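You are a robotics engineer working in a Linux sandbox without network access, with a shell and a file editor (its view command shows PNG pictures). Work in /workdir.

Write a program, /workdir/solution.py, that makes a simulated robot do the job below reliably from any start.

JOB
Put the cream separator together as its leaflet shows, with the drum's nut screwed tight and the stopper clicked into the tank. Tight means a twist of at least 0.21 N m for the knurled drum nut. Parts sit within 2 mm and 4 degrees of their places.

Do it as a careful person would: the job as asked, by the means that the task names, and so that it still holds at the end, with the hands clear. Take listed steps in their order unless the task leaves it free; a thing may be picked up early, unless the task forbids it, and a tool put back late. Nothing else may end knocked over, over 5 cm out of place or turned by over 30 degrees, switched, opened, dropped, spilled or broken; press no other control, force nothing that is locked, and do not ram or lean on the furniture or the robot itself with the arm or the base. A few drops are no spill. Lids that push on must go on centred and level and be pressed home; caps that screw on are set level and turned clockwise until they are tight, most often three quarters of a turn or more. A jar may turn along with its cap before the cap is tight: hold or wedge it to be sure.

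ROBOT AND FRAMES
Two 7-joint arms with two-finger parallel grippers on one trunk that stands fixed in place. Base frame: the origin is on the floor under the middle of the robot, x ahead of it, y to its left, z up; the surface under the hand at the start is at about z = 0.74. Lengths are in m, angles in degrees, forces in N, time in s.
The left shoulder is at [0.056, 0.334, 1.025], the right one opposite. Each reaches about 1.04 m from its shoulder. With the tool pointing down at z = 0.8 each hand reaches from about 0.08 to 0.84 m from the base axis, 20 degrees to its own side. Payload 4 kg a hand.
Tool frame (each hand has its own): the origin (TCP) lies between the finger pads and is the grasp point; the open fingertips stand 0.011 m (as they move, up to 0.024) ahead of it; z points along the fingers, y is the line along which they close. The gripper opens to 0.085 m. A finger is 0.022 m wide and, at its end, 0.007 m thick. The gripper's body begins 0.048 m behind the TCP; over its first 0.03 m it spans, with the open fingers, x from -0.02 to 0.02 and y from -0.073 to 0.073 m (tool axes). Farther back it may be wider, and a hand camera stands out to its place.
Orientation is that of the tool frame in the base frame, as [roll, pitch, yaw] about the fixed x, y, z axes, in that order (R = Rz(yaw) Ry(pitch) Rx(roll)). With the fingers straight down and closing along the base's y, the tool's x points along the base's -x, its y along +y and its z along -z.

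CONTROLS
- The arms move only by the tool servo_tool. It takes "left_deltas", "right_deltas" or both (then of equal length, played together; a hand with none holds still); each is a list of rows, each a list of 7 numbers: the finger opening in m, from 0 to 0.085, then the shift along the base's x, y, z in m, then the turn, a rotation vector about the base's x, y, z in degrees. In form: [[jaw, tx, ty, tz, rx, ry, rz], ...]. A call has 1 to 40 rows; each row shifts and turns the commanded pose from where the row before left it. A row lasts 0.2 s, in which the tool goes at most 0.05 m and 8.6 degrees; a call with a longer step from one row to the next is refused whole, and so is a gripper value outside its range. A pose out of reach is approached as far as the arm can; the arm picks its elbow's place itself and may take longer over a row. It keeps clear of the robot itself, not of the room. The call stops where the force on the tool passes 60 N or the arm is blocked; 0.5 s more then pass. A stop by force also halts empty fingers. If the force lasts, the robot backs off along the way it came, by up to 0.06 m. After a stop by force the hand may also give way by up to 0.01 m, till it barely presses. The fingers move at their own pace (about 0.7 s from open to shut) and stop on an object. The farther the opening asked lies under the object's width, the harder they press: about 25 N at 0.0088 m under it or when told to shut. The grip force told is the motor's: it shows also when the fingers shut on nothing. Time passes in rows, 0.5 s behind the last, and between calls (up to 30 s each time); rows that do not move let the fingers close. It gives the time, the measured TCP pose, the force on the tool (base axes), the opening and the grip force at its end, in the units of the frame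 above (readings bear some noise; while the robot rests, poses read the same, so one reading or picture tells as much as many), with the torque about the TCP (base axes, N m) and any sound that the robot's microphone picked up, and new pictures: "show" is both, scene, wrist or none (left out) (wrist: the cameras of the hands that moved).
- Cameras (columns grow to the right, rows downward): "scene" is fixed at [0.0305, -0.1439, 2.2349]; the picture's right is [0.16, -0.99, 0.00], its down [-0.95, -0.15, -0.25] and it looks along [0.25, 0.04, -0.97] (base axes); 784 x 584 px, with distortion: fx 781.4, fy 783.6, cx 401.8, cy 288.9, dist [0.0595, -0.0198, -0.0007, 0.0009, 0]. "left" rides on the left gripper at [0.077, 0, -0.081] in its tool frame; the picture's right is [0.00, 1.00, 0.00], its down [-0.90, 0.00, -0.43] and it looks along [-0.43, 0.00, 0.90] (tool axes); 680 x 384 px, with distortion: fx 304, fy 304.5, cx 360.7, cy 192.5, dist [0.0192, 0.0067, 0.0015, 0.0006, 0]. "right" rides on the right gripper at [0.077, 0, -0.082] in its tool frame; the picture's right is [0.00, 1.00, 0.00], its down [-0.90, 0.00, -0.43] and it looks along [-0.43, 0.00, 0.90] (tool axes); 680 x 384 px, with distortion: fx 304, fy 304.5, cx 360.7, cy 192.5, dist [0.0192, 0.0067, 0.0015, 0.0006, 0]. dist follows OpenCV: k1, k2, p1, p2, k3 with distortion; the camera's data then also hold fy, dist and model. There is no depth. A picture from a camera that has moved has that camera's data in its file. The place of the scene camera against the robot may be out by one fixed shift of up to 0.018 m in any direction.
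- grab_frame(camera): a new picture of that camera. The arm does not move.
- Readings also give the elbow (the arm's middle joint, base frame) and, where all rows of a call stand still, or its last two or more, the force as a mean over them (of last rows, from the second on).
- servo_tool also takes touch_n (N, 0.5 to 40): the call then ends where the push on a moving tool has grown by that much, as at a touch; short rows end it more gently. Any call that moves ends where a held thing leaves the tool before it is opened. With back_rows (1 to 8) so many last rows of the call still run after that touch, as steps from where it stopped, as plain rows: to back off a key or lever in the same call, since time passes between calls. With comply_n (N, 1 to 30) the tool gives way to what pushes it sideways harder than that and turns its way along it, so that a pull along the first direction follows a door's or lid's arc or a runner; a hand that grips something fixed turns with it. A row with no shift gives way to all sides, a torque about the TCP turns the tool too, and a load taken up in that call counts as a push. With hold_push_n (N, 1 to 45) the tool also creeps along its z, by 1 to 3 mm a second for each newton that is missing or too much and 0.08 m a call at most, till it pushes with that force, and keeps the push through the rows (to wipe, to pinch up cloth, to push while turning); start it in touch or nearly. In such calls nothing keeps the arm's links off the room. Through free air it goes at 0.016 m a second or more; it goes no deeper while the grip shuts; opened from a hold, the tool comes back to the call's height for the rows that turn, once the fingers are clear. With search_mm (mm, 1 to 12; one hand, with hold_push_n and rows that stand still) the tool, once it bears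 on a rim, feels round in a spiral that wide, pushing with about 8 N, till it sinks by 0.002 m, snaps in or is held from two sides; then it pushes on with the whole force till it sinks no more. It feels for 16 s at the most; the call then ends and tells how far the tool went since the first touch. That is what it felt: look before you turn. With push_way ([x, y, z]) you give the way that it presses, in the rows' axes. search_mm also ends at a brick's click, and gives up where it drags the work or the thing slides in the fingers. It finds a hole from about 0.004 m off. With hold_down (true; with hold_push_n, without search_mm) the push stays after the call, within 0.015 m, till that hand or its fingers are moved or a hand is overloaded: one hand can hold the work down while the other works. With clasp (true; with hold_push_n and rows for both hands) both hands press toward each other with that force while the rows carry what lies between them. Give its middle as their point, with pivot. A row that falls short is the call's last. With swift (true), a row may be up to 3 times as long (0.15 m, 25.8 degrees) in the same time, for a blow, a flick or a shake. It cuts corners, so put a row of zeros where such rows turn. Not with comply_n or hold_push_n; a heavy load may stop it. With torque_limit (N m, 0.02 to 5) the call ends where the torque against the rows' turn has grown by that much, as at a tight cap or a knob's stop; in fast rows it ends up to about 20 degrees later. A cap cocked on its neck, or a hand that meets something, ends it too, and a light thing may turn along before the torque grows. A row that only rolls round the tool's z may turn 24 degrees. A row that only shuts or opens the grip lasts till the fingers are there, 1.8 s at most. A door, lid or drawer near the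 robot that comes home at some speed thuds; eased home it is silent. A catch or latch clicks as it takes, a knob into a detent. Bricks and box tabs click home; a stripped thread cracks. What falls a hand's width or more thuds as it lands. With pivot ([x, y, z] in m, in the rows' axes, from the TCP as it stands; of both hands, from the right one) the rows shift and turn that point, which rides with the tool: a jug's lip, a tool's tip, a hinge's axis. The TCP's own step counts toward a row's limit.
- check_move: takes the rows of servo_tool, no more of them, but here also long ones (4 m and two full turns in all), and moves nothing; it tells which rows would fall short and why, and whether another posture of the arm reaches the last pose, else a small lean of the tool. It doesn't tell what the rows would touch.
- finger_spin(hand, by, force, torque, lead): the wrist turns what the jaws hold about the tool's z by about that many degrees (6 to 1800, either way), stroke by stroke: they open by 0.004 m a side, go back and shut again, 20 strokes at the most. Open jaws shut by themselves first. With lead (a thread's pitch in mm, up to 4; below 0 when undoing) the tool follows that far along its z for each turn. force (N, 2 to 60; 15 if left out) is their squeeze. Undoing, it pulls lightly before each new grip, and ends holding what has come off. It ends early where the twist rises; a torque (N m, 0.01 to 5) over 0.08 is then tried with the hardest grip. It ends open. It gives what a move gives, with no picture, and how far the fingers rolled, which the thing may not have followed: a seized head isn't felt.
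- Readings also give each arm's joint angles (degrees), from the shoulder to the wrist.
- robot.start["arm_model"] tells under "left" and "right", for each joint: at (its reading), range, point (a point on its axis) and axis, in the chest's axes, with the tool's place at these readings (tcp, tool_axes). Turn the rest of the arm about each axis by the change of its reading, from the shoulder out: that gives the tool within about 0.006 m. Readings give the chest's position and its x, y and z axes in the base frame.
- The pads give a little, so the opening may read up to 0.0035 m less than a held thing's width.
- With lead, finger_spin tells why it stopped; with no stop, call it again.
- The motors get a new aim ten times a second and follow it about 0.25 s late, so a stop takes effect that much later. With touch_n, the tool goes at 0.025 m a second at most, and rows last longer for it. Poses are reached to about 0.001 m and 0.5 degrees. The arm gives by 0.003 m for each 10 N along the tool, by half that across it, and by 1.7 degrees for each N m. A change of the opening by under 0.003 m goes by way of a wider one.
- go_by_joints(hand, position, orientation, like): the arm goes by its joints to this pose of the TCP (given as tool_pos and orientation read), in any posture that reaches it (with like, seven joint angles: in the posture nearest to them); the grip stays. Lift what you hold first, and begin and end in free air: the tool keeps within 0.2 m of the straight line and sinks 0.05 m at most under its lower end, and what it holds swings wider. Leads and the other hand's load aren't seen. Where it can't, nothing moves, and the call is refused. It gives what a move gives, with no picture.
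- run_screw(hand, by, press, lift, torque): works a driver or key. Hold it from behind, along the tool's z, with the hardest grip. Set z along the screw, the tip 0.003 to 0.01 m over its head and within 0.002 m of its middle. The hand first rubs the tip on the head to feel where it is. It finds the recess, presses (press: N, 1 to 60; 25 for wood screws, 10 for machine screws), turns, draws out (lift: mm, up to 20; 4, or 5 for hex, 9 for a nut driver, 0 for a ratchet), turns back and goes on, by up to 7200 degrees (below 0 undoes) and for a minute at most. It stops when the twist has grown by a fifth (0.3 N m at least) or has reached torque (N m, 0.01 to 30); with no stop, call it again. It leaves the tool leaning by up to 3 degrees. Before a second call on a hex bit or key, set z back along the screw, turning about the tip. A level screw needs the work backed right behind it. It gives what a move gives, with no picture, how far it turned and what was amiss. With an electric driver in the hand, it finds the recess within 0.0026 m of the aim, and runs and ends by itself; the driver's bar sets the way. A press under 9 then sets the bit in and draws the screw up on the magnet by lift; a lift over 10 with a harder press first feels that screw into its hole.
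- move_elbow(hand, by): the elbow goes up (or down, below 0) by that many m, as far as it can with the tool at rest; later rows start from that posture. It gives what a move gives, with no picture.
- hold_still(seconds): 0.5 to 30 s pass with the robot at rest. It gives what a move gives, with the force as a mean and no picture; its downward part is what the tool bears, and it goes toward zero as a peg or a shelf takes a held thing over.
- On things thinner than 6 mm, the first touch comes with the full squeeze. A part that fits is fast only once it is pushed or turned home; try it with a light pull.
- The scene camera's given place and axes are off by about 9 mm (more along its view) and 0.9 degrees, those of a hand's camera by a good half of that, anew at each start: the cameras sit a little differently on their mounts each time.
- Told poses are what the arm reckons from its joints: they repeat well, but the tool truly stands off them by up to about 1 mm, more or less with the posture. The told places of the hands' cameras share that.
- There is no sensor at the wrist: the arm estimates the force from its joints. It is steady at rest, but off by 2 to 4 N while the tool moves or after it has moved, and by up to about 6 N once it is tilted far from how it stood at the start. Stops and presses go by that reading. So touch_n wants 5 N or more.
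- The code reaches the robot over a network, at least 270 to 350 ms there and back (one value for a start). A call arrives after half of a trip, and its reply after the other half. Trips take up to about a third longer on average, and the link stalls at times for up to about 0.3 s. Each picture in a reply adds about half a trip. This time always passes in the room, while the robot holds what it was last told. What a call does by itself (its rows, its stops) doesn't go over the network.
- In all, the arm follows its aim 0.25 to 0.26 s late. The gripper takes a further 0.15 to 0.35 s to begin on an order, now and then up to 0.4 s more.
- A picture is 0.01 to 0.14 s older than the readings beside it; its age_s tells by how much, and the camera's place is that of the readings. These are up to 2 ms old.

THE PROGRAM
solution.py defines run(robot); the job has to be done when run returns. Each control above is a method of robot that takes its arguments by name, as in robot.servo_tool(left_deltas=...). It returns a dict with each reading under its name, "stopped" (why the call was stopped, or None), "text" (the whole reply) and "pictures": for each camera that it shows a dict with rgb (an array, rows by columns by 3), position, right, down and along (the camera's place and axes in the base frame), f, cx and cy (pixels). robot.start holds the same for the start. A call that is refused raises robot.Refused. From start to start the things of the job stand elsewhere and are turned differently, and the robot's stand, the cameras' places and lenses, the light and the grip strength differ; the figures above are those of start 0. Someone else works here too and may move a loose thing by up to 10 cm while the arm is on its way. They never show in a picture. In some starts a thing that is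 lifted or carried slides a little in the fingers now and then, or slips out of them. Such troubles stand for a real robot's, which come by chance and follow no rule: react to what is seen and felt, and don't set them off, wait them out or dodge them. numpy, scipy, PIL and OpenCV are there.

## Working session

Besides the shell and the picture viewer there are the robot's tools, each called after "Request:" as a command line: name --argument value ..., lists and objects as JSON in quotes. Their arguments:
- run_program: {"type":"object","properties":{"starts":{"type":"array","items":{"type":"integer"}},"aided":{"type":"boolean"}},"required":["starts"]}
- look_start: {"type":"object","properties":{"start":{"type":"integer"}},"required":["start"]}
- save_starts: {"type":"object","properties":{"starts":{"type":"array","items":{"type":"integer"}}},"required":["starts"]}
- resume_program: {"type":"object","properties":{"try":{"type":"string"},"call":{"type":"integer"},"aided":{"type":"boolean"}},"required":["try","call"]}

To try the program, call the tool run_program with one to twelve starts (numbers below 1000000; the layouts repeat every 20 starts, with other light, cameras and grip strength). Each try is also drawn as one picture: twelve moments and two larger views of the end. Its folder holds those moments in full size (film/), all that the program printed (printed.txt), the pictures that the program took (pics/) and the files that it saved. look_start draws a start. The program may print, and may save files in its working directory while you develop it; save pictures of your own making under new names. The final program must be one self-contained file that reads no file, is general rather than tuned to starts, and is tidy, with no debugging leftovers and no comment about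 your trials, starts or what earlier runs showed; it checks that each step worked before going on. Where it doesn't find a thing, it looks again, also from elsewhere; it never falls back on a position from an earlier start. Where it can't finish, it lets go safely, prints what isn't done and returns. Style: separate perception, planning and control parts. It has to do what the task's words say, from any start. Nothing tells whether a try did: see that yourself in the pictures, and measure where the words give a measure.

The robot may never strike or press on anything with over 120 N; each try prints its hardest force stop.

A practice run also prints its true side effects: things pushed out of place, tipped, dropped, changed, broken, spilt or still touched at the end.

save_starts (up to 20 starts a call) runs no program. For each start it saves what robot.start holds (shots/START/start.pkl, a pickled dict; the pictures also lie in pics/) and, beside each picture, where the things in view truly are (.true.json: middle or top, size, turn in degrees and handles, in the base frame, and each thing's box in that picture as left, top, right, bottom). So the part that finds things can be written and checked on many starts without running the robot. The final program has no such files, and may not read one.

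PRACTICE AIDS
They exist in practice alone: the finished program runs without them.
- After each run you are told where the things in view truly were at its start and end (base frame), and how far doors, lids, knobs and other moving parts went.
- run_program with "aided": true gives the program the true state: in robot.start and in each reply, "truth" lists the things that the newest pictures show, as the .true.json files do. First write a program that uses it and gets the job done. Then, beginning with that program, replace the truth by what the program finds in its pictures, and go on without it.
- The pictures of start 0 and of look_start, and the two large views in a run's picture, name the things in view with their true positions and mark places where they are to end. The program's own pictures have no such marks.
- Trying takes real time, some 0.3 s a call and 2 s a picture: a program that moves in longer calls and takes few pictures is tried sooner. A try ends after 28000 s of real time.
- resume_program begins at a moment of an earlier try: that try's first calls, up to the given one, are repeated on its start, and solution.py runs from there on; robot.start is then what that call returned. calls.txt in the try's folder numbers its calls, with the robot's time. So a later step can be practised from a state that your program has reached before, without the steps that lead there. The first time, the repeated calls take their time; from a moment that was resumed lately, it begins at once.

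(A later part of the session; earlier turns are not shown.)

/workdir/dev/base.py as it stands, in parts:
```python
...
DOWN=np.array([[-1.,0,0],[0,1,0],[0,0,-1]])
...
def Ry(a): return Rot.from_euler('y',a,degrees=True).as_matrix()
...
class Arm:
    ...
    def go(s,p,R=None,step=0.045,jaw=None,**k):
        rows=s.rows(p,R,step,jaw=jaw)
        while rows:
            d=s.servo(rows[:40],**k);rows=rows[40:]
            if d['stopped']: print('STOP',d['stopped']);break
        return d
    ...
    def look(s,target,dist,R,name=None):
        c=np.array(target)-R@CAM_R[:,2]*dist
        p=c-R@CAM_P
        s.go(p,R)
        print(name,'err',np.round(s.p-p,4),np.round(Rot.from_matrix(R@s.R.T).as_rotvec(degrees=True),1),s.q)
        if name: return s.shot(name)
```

View /workdir/v/leaf.png

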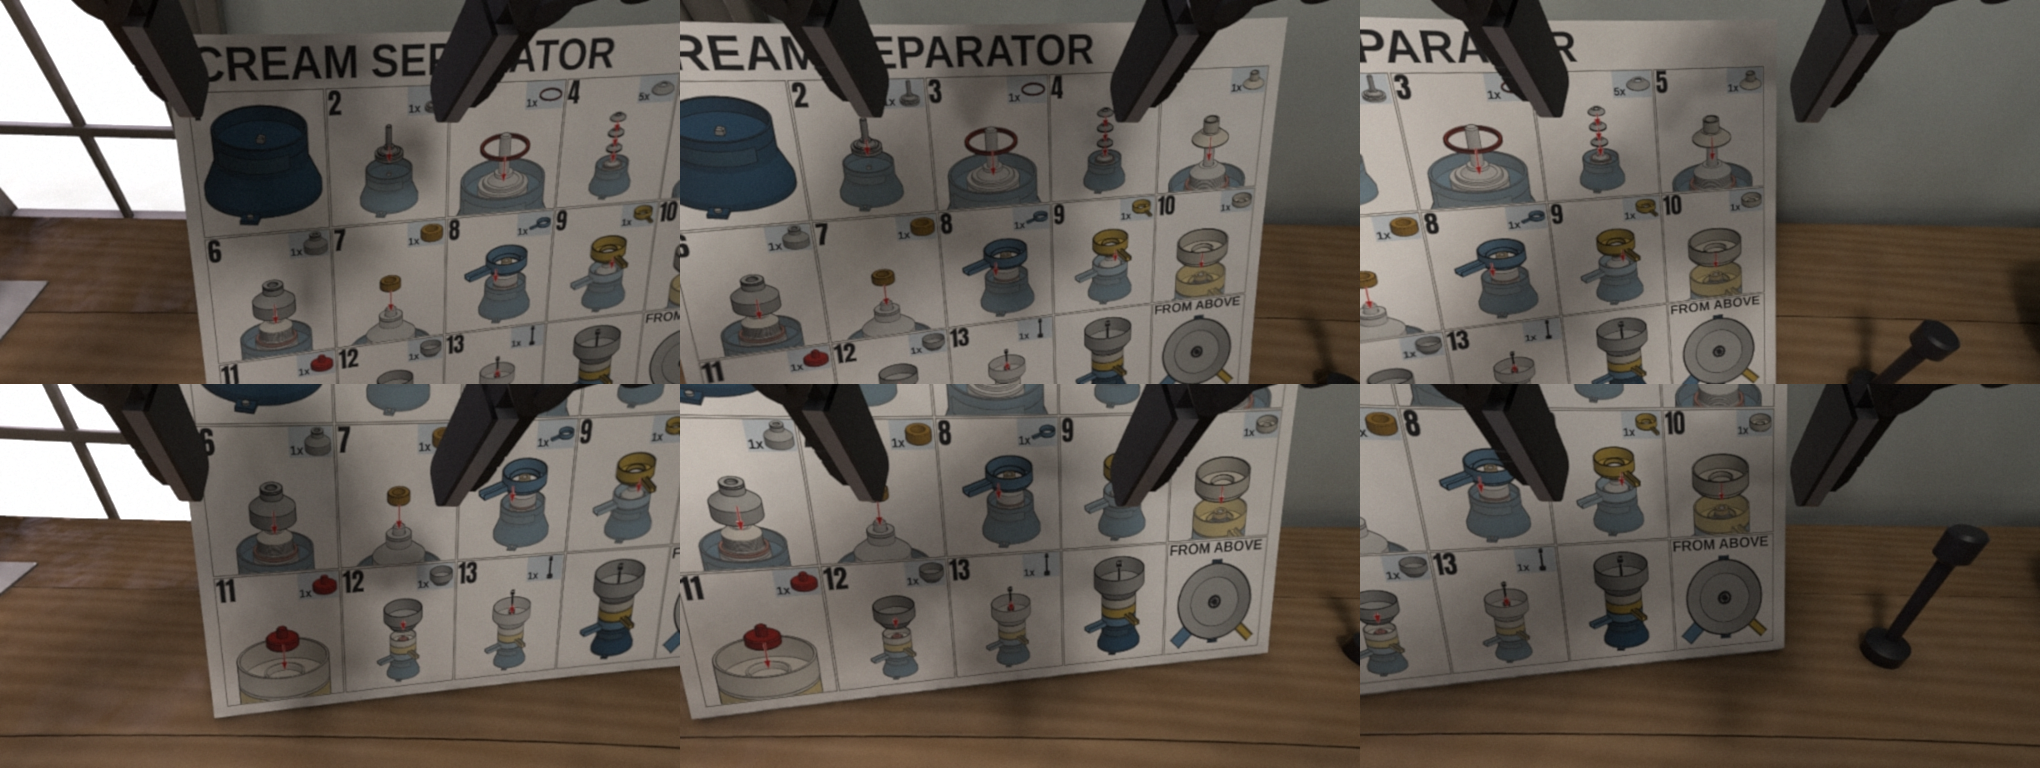

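View /workdir/v/leafall.png

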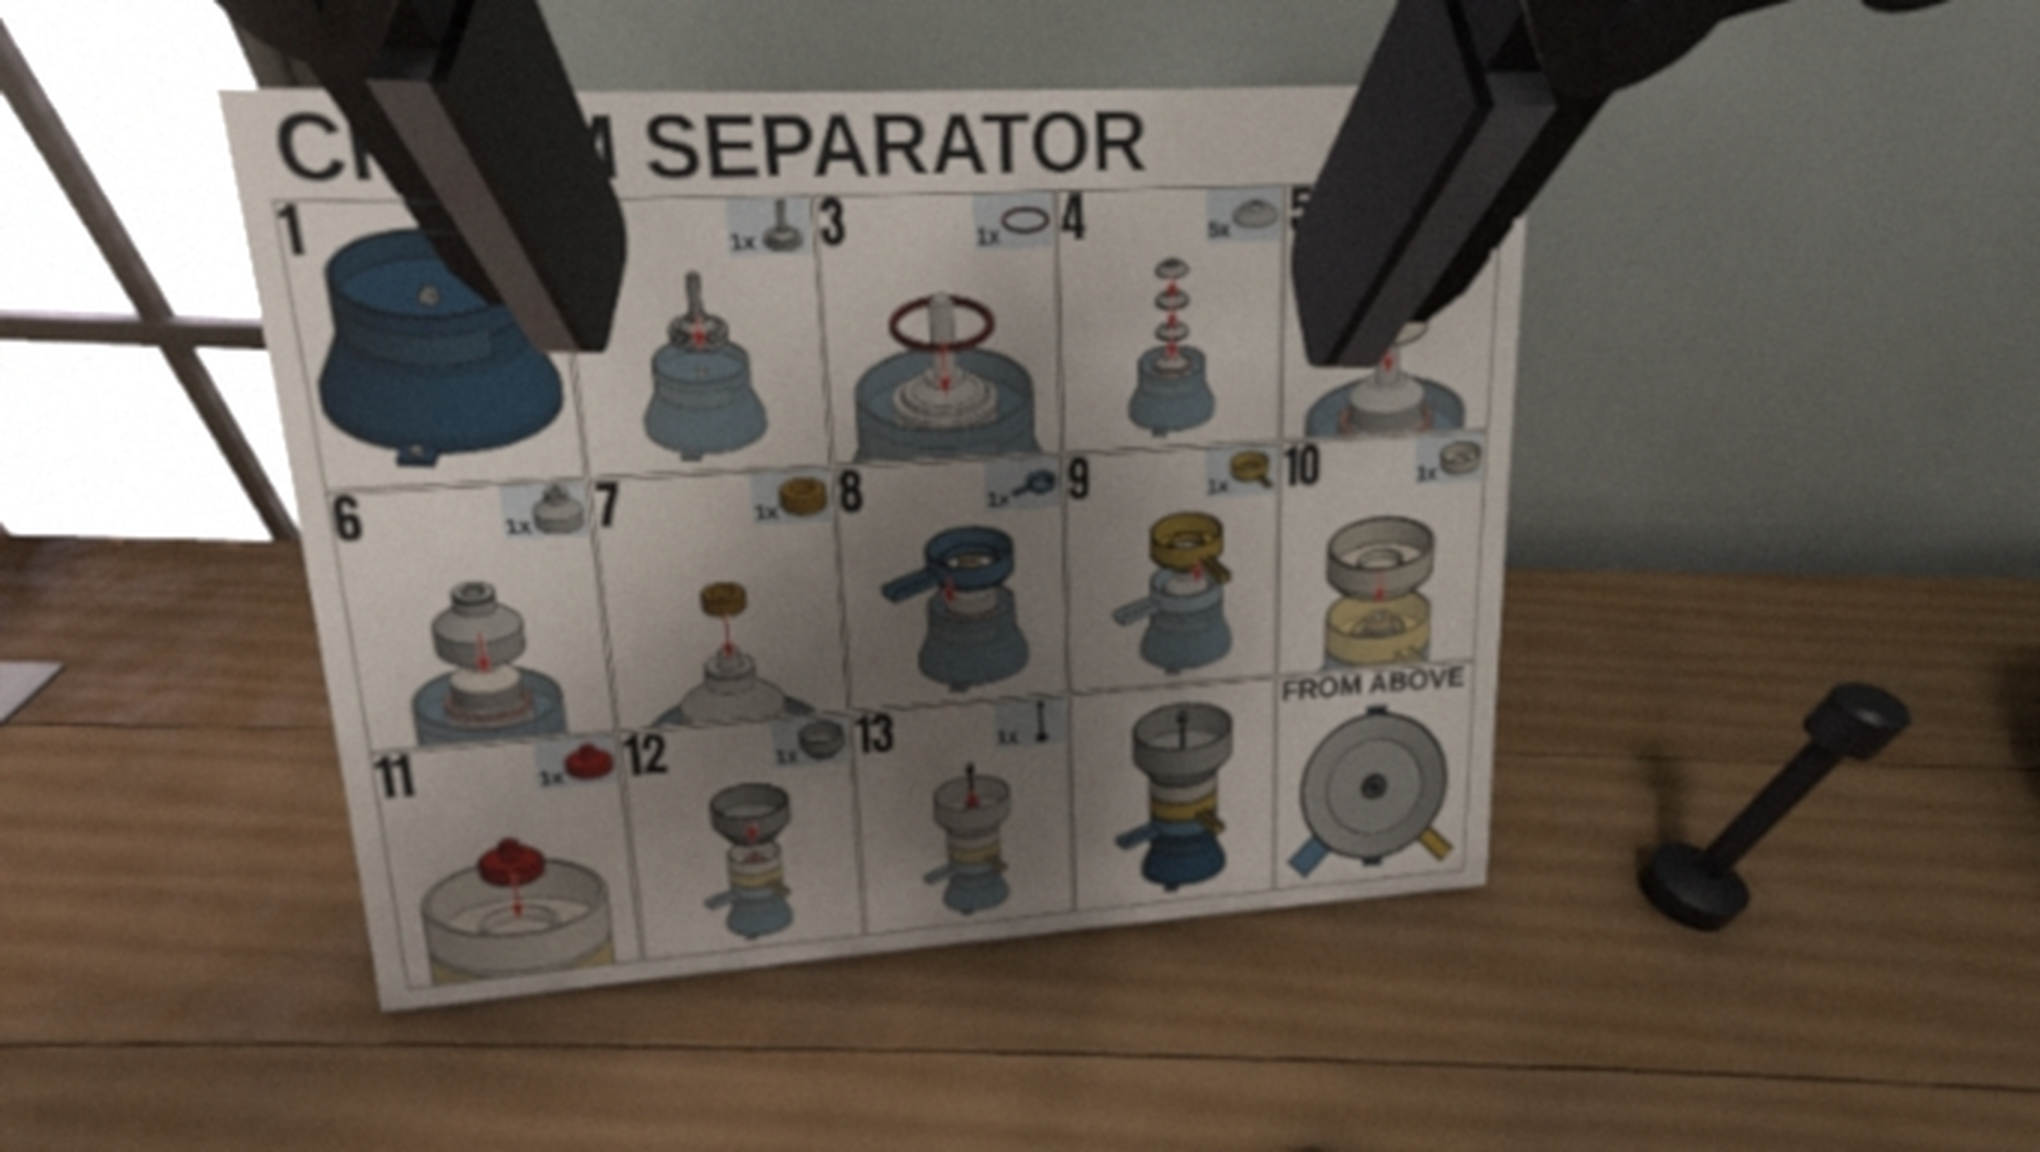

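```bash
cd /workdir; cat dev/base.py > solution.py; cat >> solution.py <<'E'
def run(robot):
    L=Arm(robot,'left');R=Arm(robot,'right')
    T={}
    for t in robot.start['truth']: T.setdefault(t['name'],np.array(t['centre']))
    R.go([0.45,-0.30,1.1])
    L.look([0.535,0.146,0.79],0.19,DOWN,'base_a')
    L.look([0.535,0.146,0.79],0.19,Ry(20)@DOWN,'base_b')
    L.look([0.504,0.29,0.77],0.17,Ry(20)@DOWN,'hood_b')
    L.look([0.504,0.29,0.77],0.17,DOWN,'hood_a')
    L.look([0.504,0.29,0.77],0.2,Ry(-30)@DOWN,'hood_c')
    L.look([0.53,0.17,0.79],0.22,Ry(-30)@DOWN,'base_c')
    L.look([0.404,0.19,0.77],0.16,DOWN,'disc_a')
    L.look([0.404,0.19,0.77],0.16,Ry(20)@DOWN,'disc_b')
    L.look([0.404,0.19,0.77],0.17,Ry(-30)@DOWN,'disc_c')
    L.go([0.45,0.2,1.0],DOWN)
    L.look([0.49,-0.04,0.85],0.17,DOWN,'hous_a')
    L.look([0.49,-0.04,0.85],0.17,Ry(22)@DOWN,'hous_b')
    L.look([0.49,-0.04,0.83],0.24,Ry(-30)@DOWN,'hous_c')
    L.go([0.5,0.1,1.0],DOWN)
    L.look([0.595,0.04,0.75],0.25,Ry(20)@DOWN,'nut_b')
    L.go([0.6,0.05,1.0],Ry(-20)@DOWN)
    L.look([0.728,-0.04,0.785],0.16,Ry(-25)@DOWN,'above')
    L.go([0.55,0.05,1.0],DOWN)
    L.go([0.45,0.3,1.1],DOWN)
    R.look([0.317,-0.24,0.76],0.19,DOWN,'blue_a')
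    R.look([0.317,-0.24,0.76],0.19,Ry(22)@DOWN,'blue_b')
    R.look([0.484,-0.24,0.76],0.19,Ry(22)@DOWN,'yel_b')
    R.look([0.484,-0.24,0.76],0.19,DOWN,'yel_a')
    R.look([0.484,-0.24,0.76],0.22,Ry(-30)@DOWN,'yel_c')
    R.look([0.431,-0.40,0.76],0.19,DOWN,'cham_a')
    R.look([0.431,-0.40,0.76],0.19,Ry(22)@DOWN,'cham_b')
    R.go([0.5,-0.38,1.0],DOWN)
    R.look([0.715,-0.38,0.79],0.23,DOWN,'tank_a')
    R.look([0.715,-0.38,0.79],0.23,Ry(18)@DOWN,'tank_b')
    R.look([0.715,-0.36,0.79],0.27,Ry(-35)@DOWN,'tank_c')
    R.look([0.712,-0.17,0.80],0.2,Ry(-35)@DOWN,'stop_c')
    R.look([0.712,-0.17,0.83],0.18,Ry(10)@DOWN,'stop_b')
    R.go([0.4,-0.15,1.0],DOWN)
    R.look([0.289,-0.07,0.755],0.16,DOWN,'float_a')
    R.go([0.4,-0.2,1.0],DOWN)
E
cat > dev/mont.py <<'E'
import pickle,sys,numpy as np
from PIL import Image,ImageDraw
def load(p):
    if p.endswith('.pkl'): return Image.fromarray(pickle.load(open(p,'rb'))['pic']['rgb'])
    return Image.open(p).convert('RGB')
def mont(paths,out,cols=2,scale=1.5,rot=True,gain=1.0):
    ims=[load(p) for p in paths]
    w,h=[int(v*scale) for v in ims[0].size]
    W=Image.new('RGB',(w*cols,h*((len(ims)+cols-1)//cols)))
    for i,(im,p) in enumerate(zip(ims,paths)):
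        im=im.resize((w,h),Image.LANCZOS)
        if rot: im=im.rotate(180)
        if gain!=1: im=Image.fromarray((255*(np.asarray(im)/255.)**(1/gain)).astype('uint8'))
        ImageDraw.Draw(im).text((4,4),p.split('/')[-1],fill=(255,255,0))
        W.paste(im,(w*(i%cols),h*(i//cols)))
    W.save(out)
if __name__=='__main__':
    import os
    mont(sys.argv[2:],sys.argv[1],int(os.environ.get('C',2)),float(os.environ.get('S',1.5)),os.environ.get('ROT','1')=='1',float(os.environ.get('G',1)))
E
```

```text
(no output)
```

Request:
run_program --starts '[0]' --aided true

```text
start 0: the program ran to its end; ended at 93 s after 63 calls; force stops 0; side effects: none; picture: runs/004_start0/film.png
truly, at the start (base frame, m): drum base middle [0.546, 0.146, 0.793], turned 11.0 degrees; red sealing ring middle [0.504, 0.342, 0.761], turned -90.0 degrees; cone disc middle [0.314, 0.337, 0.771], turned -90.0 degrees; cone disc middle [0.314, 0.242, 0.771], turned -90.0 degrees; cone disc middle [0.314, 0.147, 0.771], turned -90.0 degrees; cone disc middle [0.404, 0.337, 0.771], turned -90.0 degrees; cone disc middle [0.404, 0.242, 0.771], turned -90.0 degrees; white parting disc middle [0.404, 0.147, 0.781], turned -90.0 degrees; drum hood middle [0.504, 0.242, 0.777], turned -90.0 degrees; blue skim milk spout middle [0.317, -0.255, 0.761], turned -88.0 degrees; yellow cream spout middle [0.484, -0.242, 0.762], turned -88.0 degrees; white float chamber middle [0.431, -0.442, 0.761], turned 99.0 degrees; red float middle [0.289, -0.055, 0.754], turned 82.0 degrees; milk tank middle [0.715, -0.403, 0.79], turned -92.0 degrees; knurled drum nut middle [0.595, 0.029, 0.746], turned 179.0 degrees; tank stopper middle [0.712, -0.15, 0.798], turned -111.0 degrees
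truly, at the end (base frame, m): drum base middle [0.546, 0.146, 0.793], turned 11.0 degrees; red sealing ring middle [0.504, 0.342, 0.761], turned -90.0 degrees; cone disc middle [0.314, 0.337, 0.771], turned -90.0 degrees; cone disc middle [0.314, 0.242, 0.771], turned -90.0 degrees; cone disc middle [0.314, 0.147, 0.771], turned -90.0 degrees; cone disc middle [0.404, 0.337, 0.771], turned -90.0 degrees; cone disc middle [0.404, 0.242, 0.771], turned -90.0 degrees; white parting disc middle [0.404, 0.147, 0.781], turned -90.0 degrees; drum hood middle [0.504, 0.242, 0.777], turned -90.0 degrees; blue skim milk spout middle [0.317, -0.255, 0.761], turned -88.0 degrees; yellow cream spout middle [0.484, -0.242, 0.762], turned -88.0 degrees; white float chamber middle [0.431, -0.442, 0.761], turned 99.0 degrees; red float middle [0.289, -0.055, 0.754], turned 82.0 degrees; milk tank middle [0.715, -0.403, 0.79], turned -92.0 degrees; knurled drum nut middle [0.595, 0.029, 0.746], turned 179.0 degrees; tank stopper middle [0.712, -0.15, 0.798], turned -111.0 degrees
 [21.1, 70.3, -64.1, 30.5, 41.1, 108.7, 128.3]
hous_c err [-0.0003  0.0001  0.0005] [ 0.1 -0.1  0.2] [26.5, 36.6, -56.1, 104.9, 68.4, 66.0, 67.2]
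nut_b err [-0.003   0.0014  0.0033] [ 0.3  0.5 -0.1] [22.7, 76.9, -58.3, 3.7, 47.9, 118.3, 150.7]
above err [ 0.0008  0.     -0.0003] [ 0.  -0.1 -0.1] [17.3, 65.6, -50.3, 56.7, 70.3, 63.6, 112.3]
blue_a err [ 0.0007 -0.0003  0.0004] [-0.1 -0.  -0. ] [-13.0, 19.8, -39.8, 133.6, 23.3, 33.1, 135.1]
blue_b err [0.0007 0.0001 0.0004] [ 0.2  0.1 -0.2] [-14.3, 38.7, -39.8, 109.8, 17.5, 61.4, 145.5]
yel_b err [-0.0013  0.0005  0.0005] [ 0.1 -0.2 -0. ] [-8.9, 53.8, -36.2, 74.2, 21.3, 81.7, 152.4]
yel_a err [ 0.0004 -0.0001 -0.001 ] [ 0.2 -0.1 -0. ] [-12.5, 36.2, -36.8, 105.1, 28.6, 48.3, 141.5]
STOP stopped in row 1 (right hand): the arm was blocked (upper arm on something outside); the commanded pose is now the measured one
yel_c err [ 0.0692  0.0023 -0.0009] [  0.6 -29.8  -0.8] [-26.6, 49.7, -66.3, 104.7, 52.3, 62.9, 121.1]
STOP stopped in row 2 (right hand): the arm was blocked (upper arm on something outside); the commanded pose is now the measured one
cham_a err [0.0472 0.1479 0.001 ] [ 0.9  0.  -1.3] [-28.6, 49.2, -66.5, 106.1, 52.4, 62.7, 122.3]
STOP stopped in row 2 (right hand): the arm was blocked (upper arm on something outside); the commanded pose is now the measured one
cham_b err [0.0116 0.1439 0.0115] [ 0.8 20.6 -3.5] [-27.6, 47.2, -63.8, 104.7, 48.6, 62.9, 127.8]
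STOP stopped in row 3 (right hand): the arm was blocked; the commanded pose is now the measured one
STOP stopped in row 3 (right hand): the arm was blocked (upper arm on something outside); the commanded pose is now the measured one
tank_a err [-0.1742  0.0931 -0.0226] [ 2.4  0.4 -3.1] [-29.1, 45.2, -61.9, 95.7, 45.2, 67.7, 137.7]
tank_b err [-0.0437  0.0198 -0.0044] [ 0.3  3.8 -0.8] [-6.8, 74.4, -71.9, 12.2, 68.2, 115.8, 175.5]
STOP stopped in row 3 (right hand): the arm was blocked (upper arm on something outside); the commanded pose is now the measured one
tank_c err [0.0795 0.0054 0.0084] [  1.2 -38.9  -0.6] [-23.4, 67.9, -77.3, 51.7, 64.1, 98.1, 154.2]
STOP stopped in row 2 (right hand): the arm was blocked; the commanded pose is now the measured one
stop_c err [ 0.0199 -0.1619  0.0253] [  1.4 -36.7  -1.7] [-23.5, 67.5, -77.3, 56.8, 64.2, 94.2, 150.7]
stop_b err [-0.0122 -0.0308 -0.0046] [ 0.3  1.7 -0.3] [9.5, 75.5, -67.8, 4.2, 65.2, 111.1, 166.4]
float_a err [0.0003 0.0003 0.0006] [ 0.1 -0.1  0.1] [3.1, 51.0, -70.6, 120.6, 60.6, 57.2, 72.1]
```

```bash
cd /workdir; D=runs/004_start0; head -c 2500 $D/printed.txt; G=1.3 python3 dev/mont.py v/a.png $D/base_{a,b,c}.pkl $D/hood_{a,b,c}.pkl;  G=1.3 python3 dev/mont.py v/b.png $D/disc_{a,b,c}.pkl $D/hous_{a,b,c}.pkl; G=1.3 python3 dev/mont.py v/c.png $D/{nut_b,above,blue_a,blue_b,yel_a,yel_b}.pkl;  G=1.3 python3 dev/mont.py v/d.png $D/{cham_a,tank_b,tank_c,stop_c,stop_b,float_a}.pkl
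```

```text
base_a err [-0.0003 -0.0005 -0.0001] [-0.1 -0.1  0. ] [-11.5, 52.4, -63.6, 87.1, 48.4, 71.4, 120.8]
base_b err [0.0003 0.0002 0.0008] [ 0.2  0.1 -0.1] [-3.5, 65.7, -61.0, 55.0, 39.9, 97.3, 137.2]
hood_b err [-0.0006 -0.0002 -0.0007] [ 0.2  0.  -0.2] [-22.7, 64.3, -61.4, 73.4, 43.2, 88.9, 143.1]
hood_a err [0.0005 0.0009 0.0005] [-0.7  0.2  0.2] [-31.6, 51.5, -64.0, 101.1, 52.9, 63.3, 129.1]
hood_c err [-0.0004 -0.0004 -0.0012] [ 0.3 -0.2  0.3] [-34.0, 33.8, -58.8, 141.8, 111.7, 36.7, 62.1]
base_c err [0.0009 0.0004 0.0003] [ 0.1  0.  -0.1] [-11.3, 32.7, -61.0, 130.2, 88.1, 46.3, 66.2]
disc_a err [-0.0004  0.0004 -0.0002] [-0.  0.  0.] [-21.1, 48.8, -68.0, 115.2, 55.6, 57.7, 104.5]
disc_b err [-0.0005 -0.0005 -0.0001] [-0.2 -0.1 -0. ] [-17.9, 61.8, -66.6, 92.4, 42.5, 78.5, 122.4]
disc_c err [ 0.004   0.0007 -0.0001] [-0.1 -2.4  0.4] [-1.8, 34.2, -55.7, 145.0, 101.6, 47.1, 41.1]
hous_a err [-0.0012 -0.0002 -0.0004] [-0.3 -0.2 -0.3] [13.9, 56.1, -64.6, 67.9, 48.9, 83.4, 108.4]
hous_b err [ 0.0009  0.     -0.0005] [0.1 0.2 0.2] [21.1, 70.3, -64.1, 30.5, 41.1, 108.7, 128.3]
hous_c err [-0.0003  0.0001  0.0005] [ 0.1 -0.1  0.2] [26.5, 36.6, -56.1, 104.9, 68.4, 66.0, 67.2]
nut_b err [-0.003   0.0014  0.0033] [ 0.3  0.5 -0.1] [22.7, 76.9, -58.3, 3.7, 47.9, 118.3, 150.7]
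above err [ 0.0008  0.     -0.0003] [ 0.  -0.1 -0.1] [17.3, 65.6, -50.3, 56.7, 70.3, 63.6, 112.3]
blue_a err [ 0.0007 -0.0003  0.0004] [-0.1 -0.  -0. ] [-13.0, 19.8, -39.8, 133.6, 23.3, 33.1, 135.1]
blue_b err [0.0007 0.0001 0.0004] [ 0.2  0.1 -0.2] [-14.3, 38.7, -39.8, 109.8, 17.5, 61.4, 145.5]
yel_b err [-0.0013  0.0005  0.0005] [ 0.1 -0.2 -0. ] [-8.9, 53.8, -36.2, 74.2, 21.3, 81.7, 152.4]
yel_a err [ 0.0004 -0.0001 -0.001 ] [ 0.2 -0.1 -0. ] [-12.5, 36.2, -36.8, 105.1, 28.6, 48.3, 141.5]
STOP stopped in row 1 (right hand): the arm was blocked (upper arm on something outside); the commanded pose is now the measured one
yel_c err [ 0.0692  0.0023 -0.0009] [  0.6 -29.8  -0.8] [-26.6, 49.7, -66.3, 104.7, 52.3, 62.9, 121.1]
STOP stopped in row 2 (right hand): the arm was blocked (upper arm on something outside); the commanded pose is now the measured one
cham_a err [0.0472 0.1479 0.001 ] [ 0.9  0.  -1.3] [-28.6, 49.2, -66.5, 106.1, 52.4, 62.7, 122.3]
STOP stopped in row 2 (right hand): the arm was blocked (upper arm on something outside); the commanded pose is now the measured one
cham_b err [0.0116 0.1439 0.0115] [ 0.8 20.6 -3.5] [-27.6, 47.2, -63.8, 104.7, 48.6, 62.9, 127.8]
STOP stopped in row 3 (r
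```

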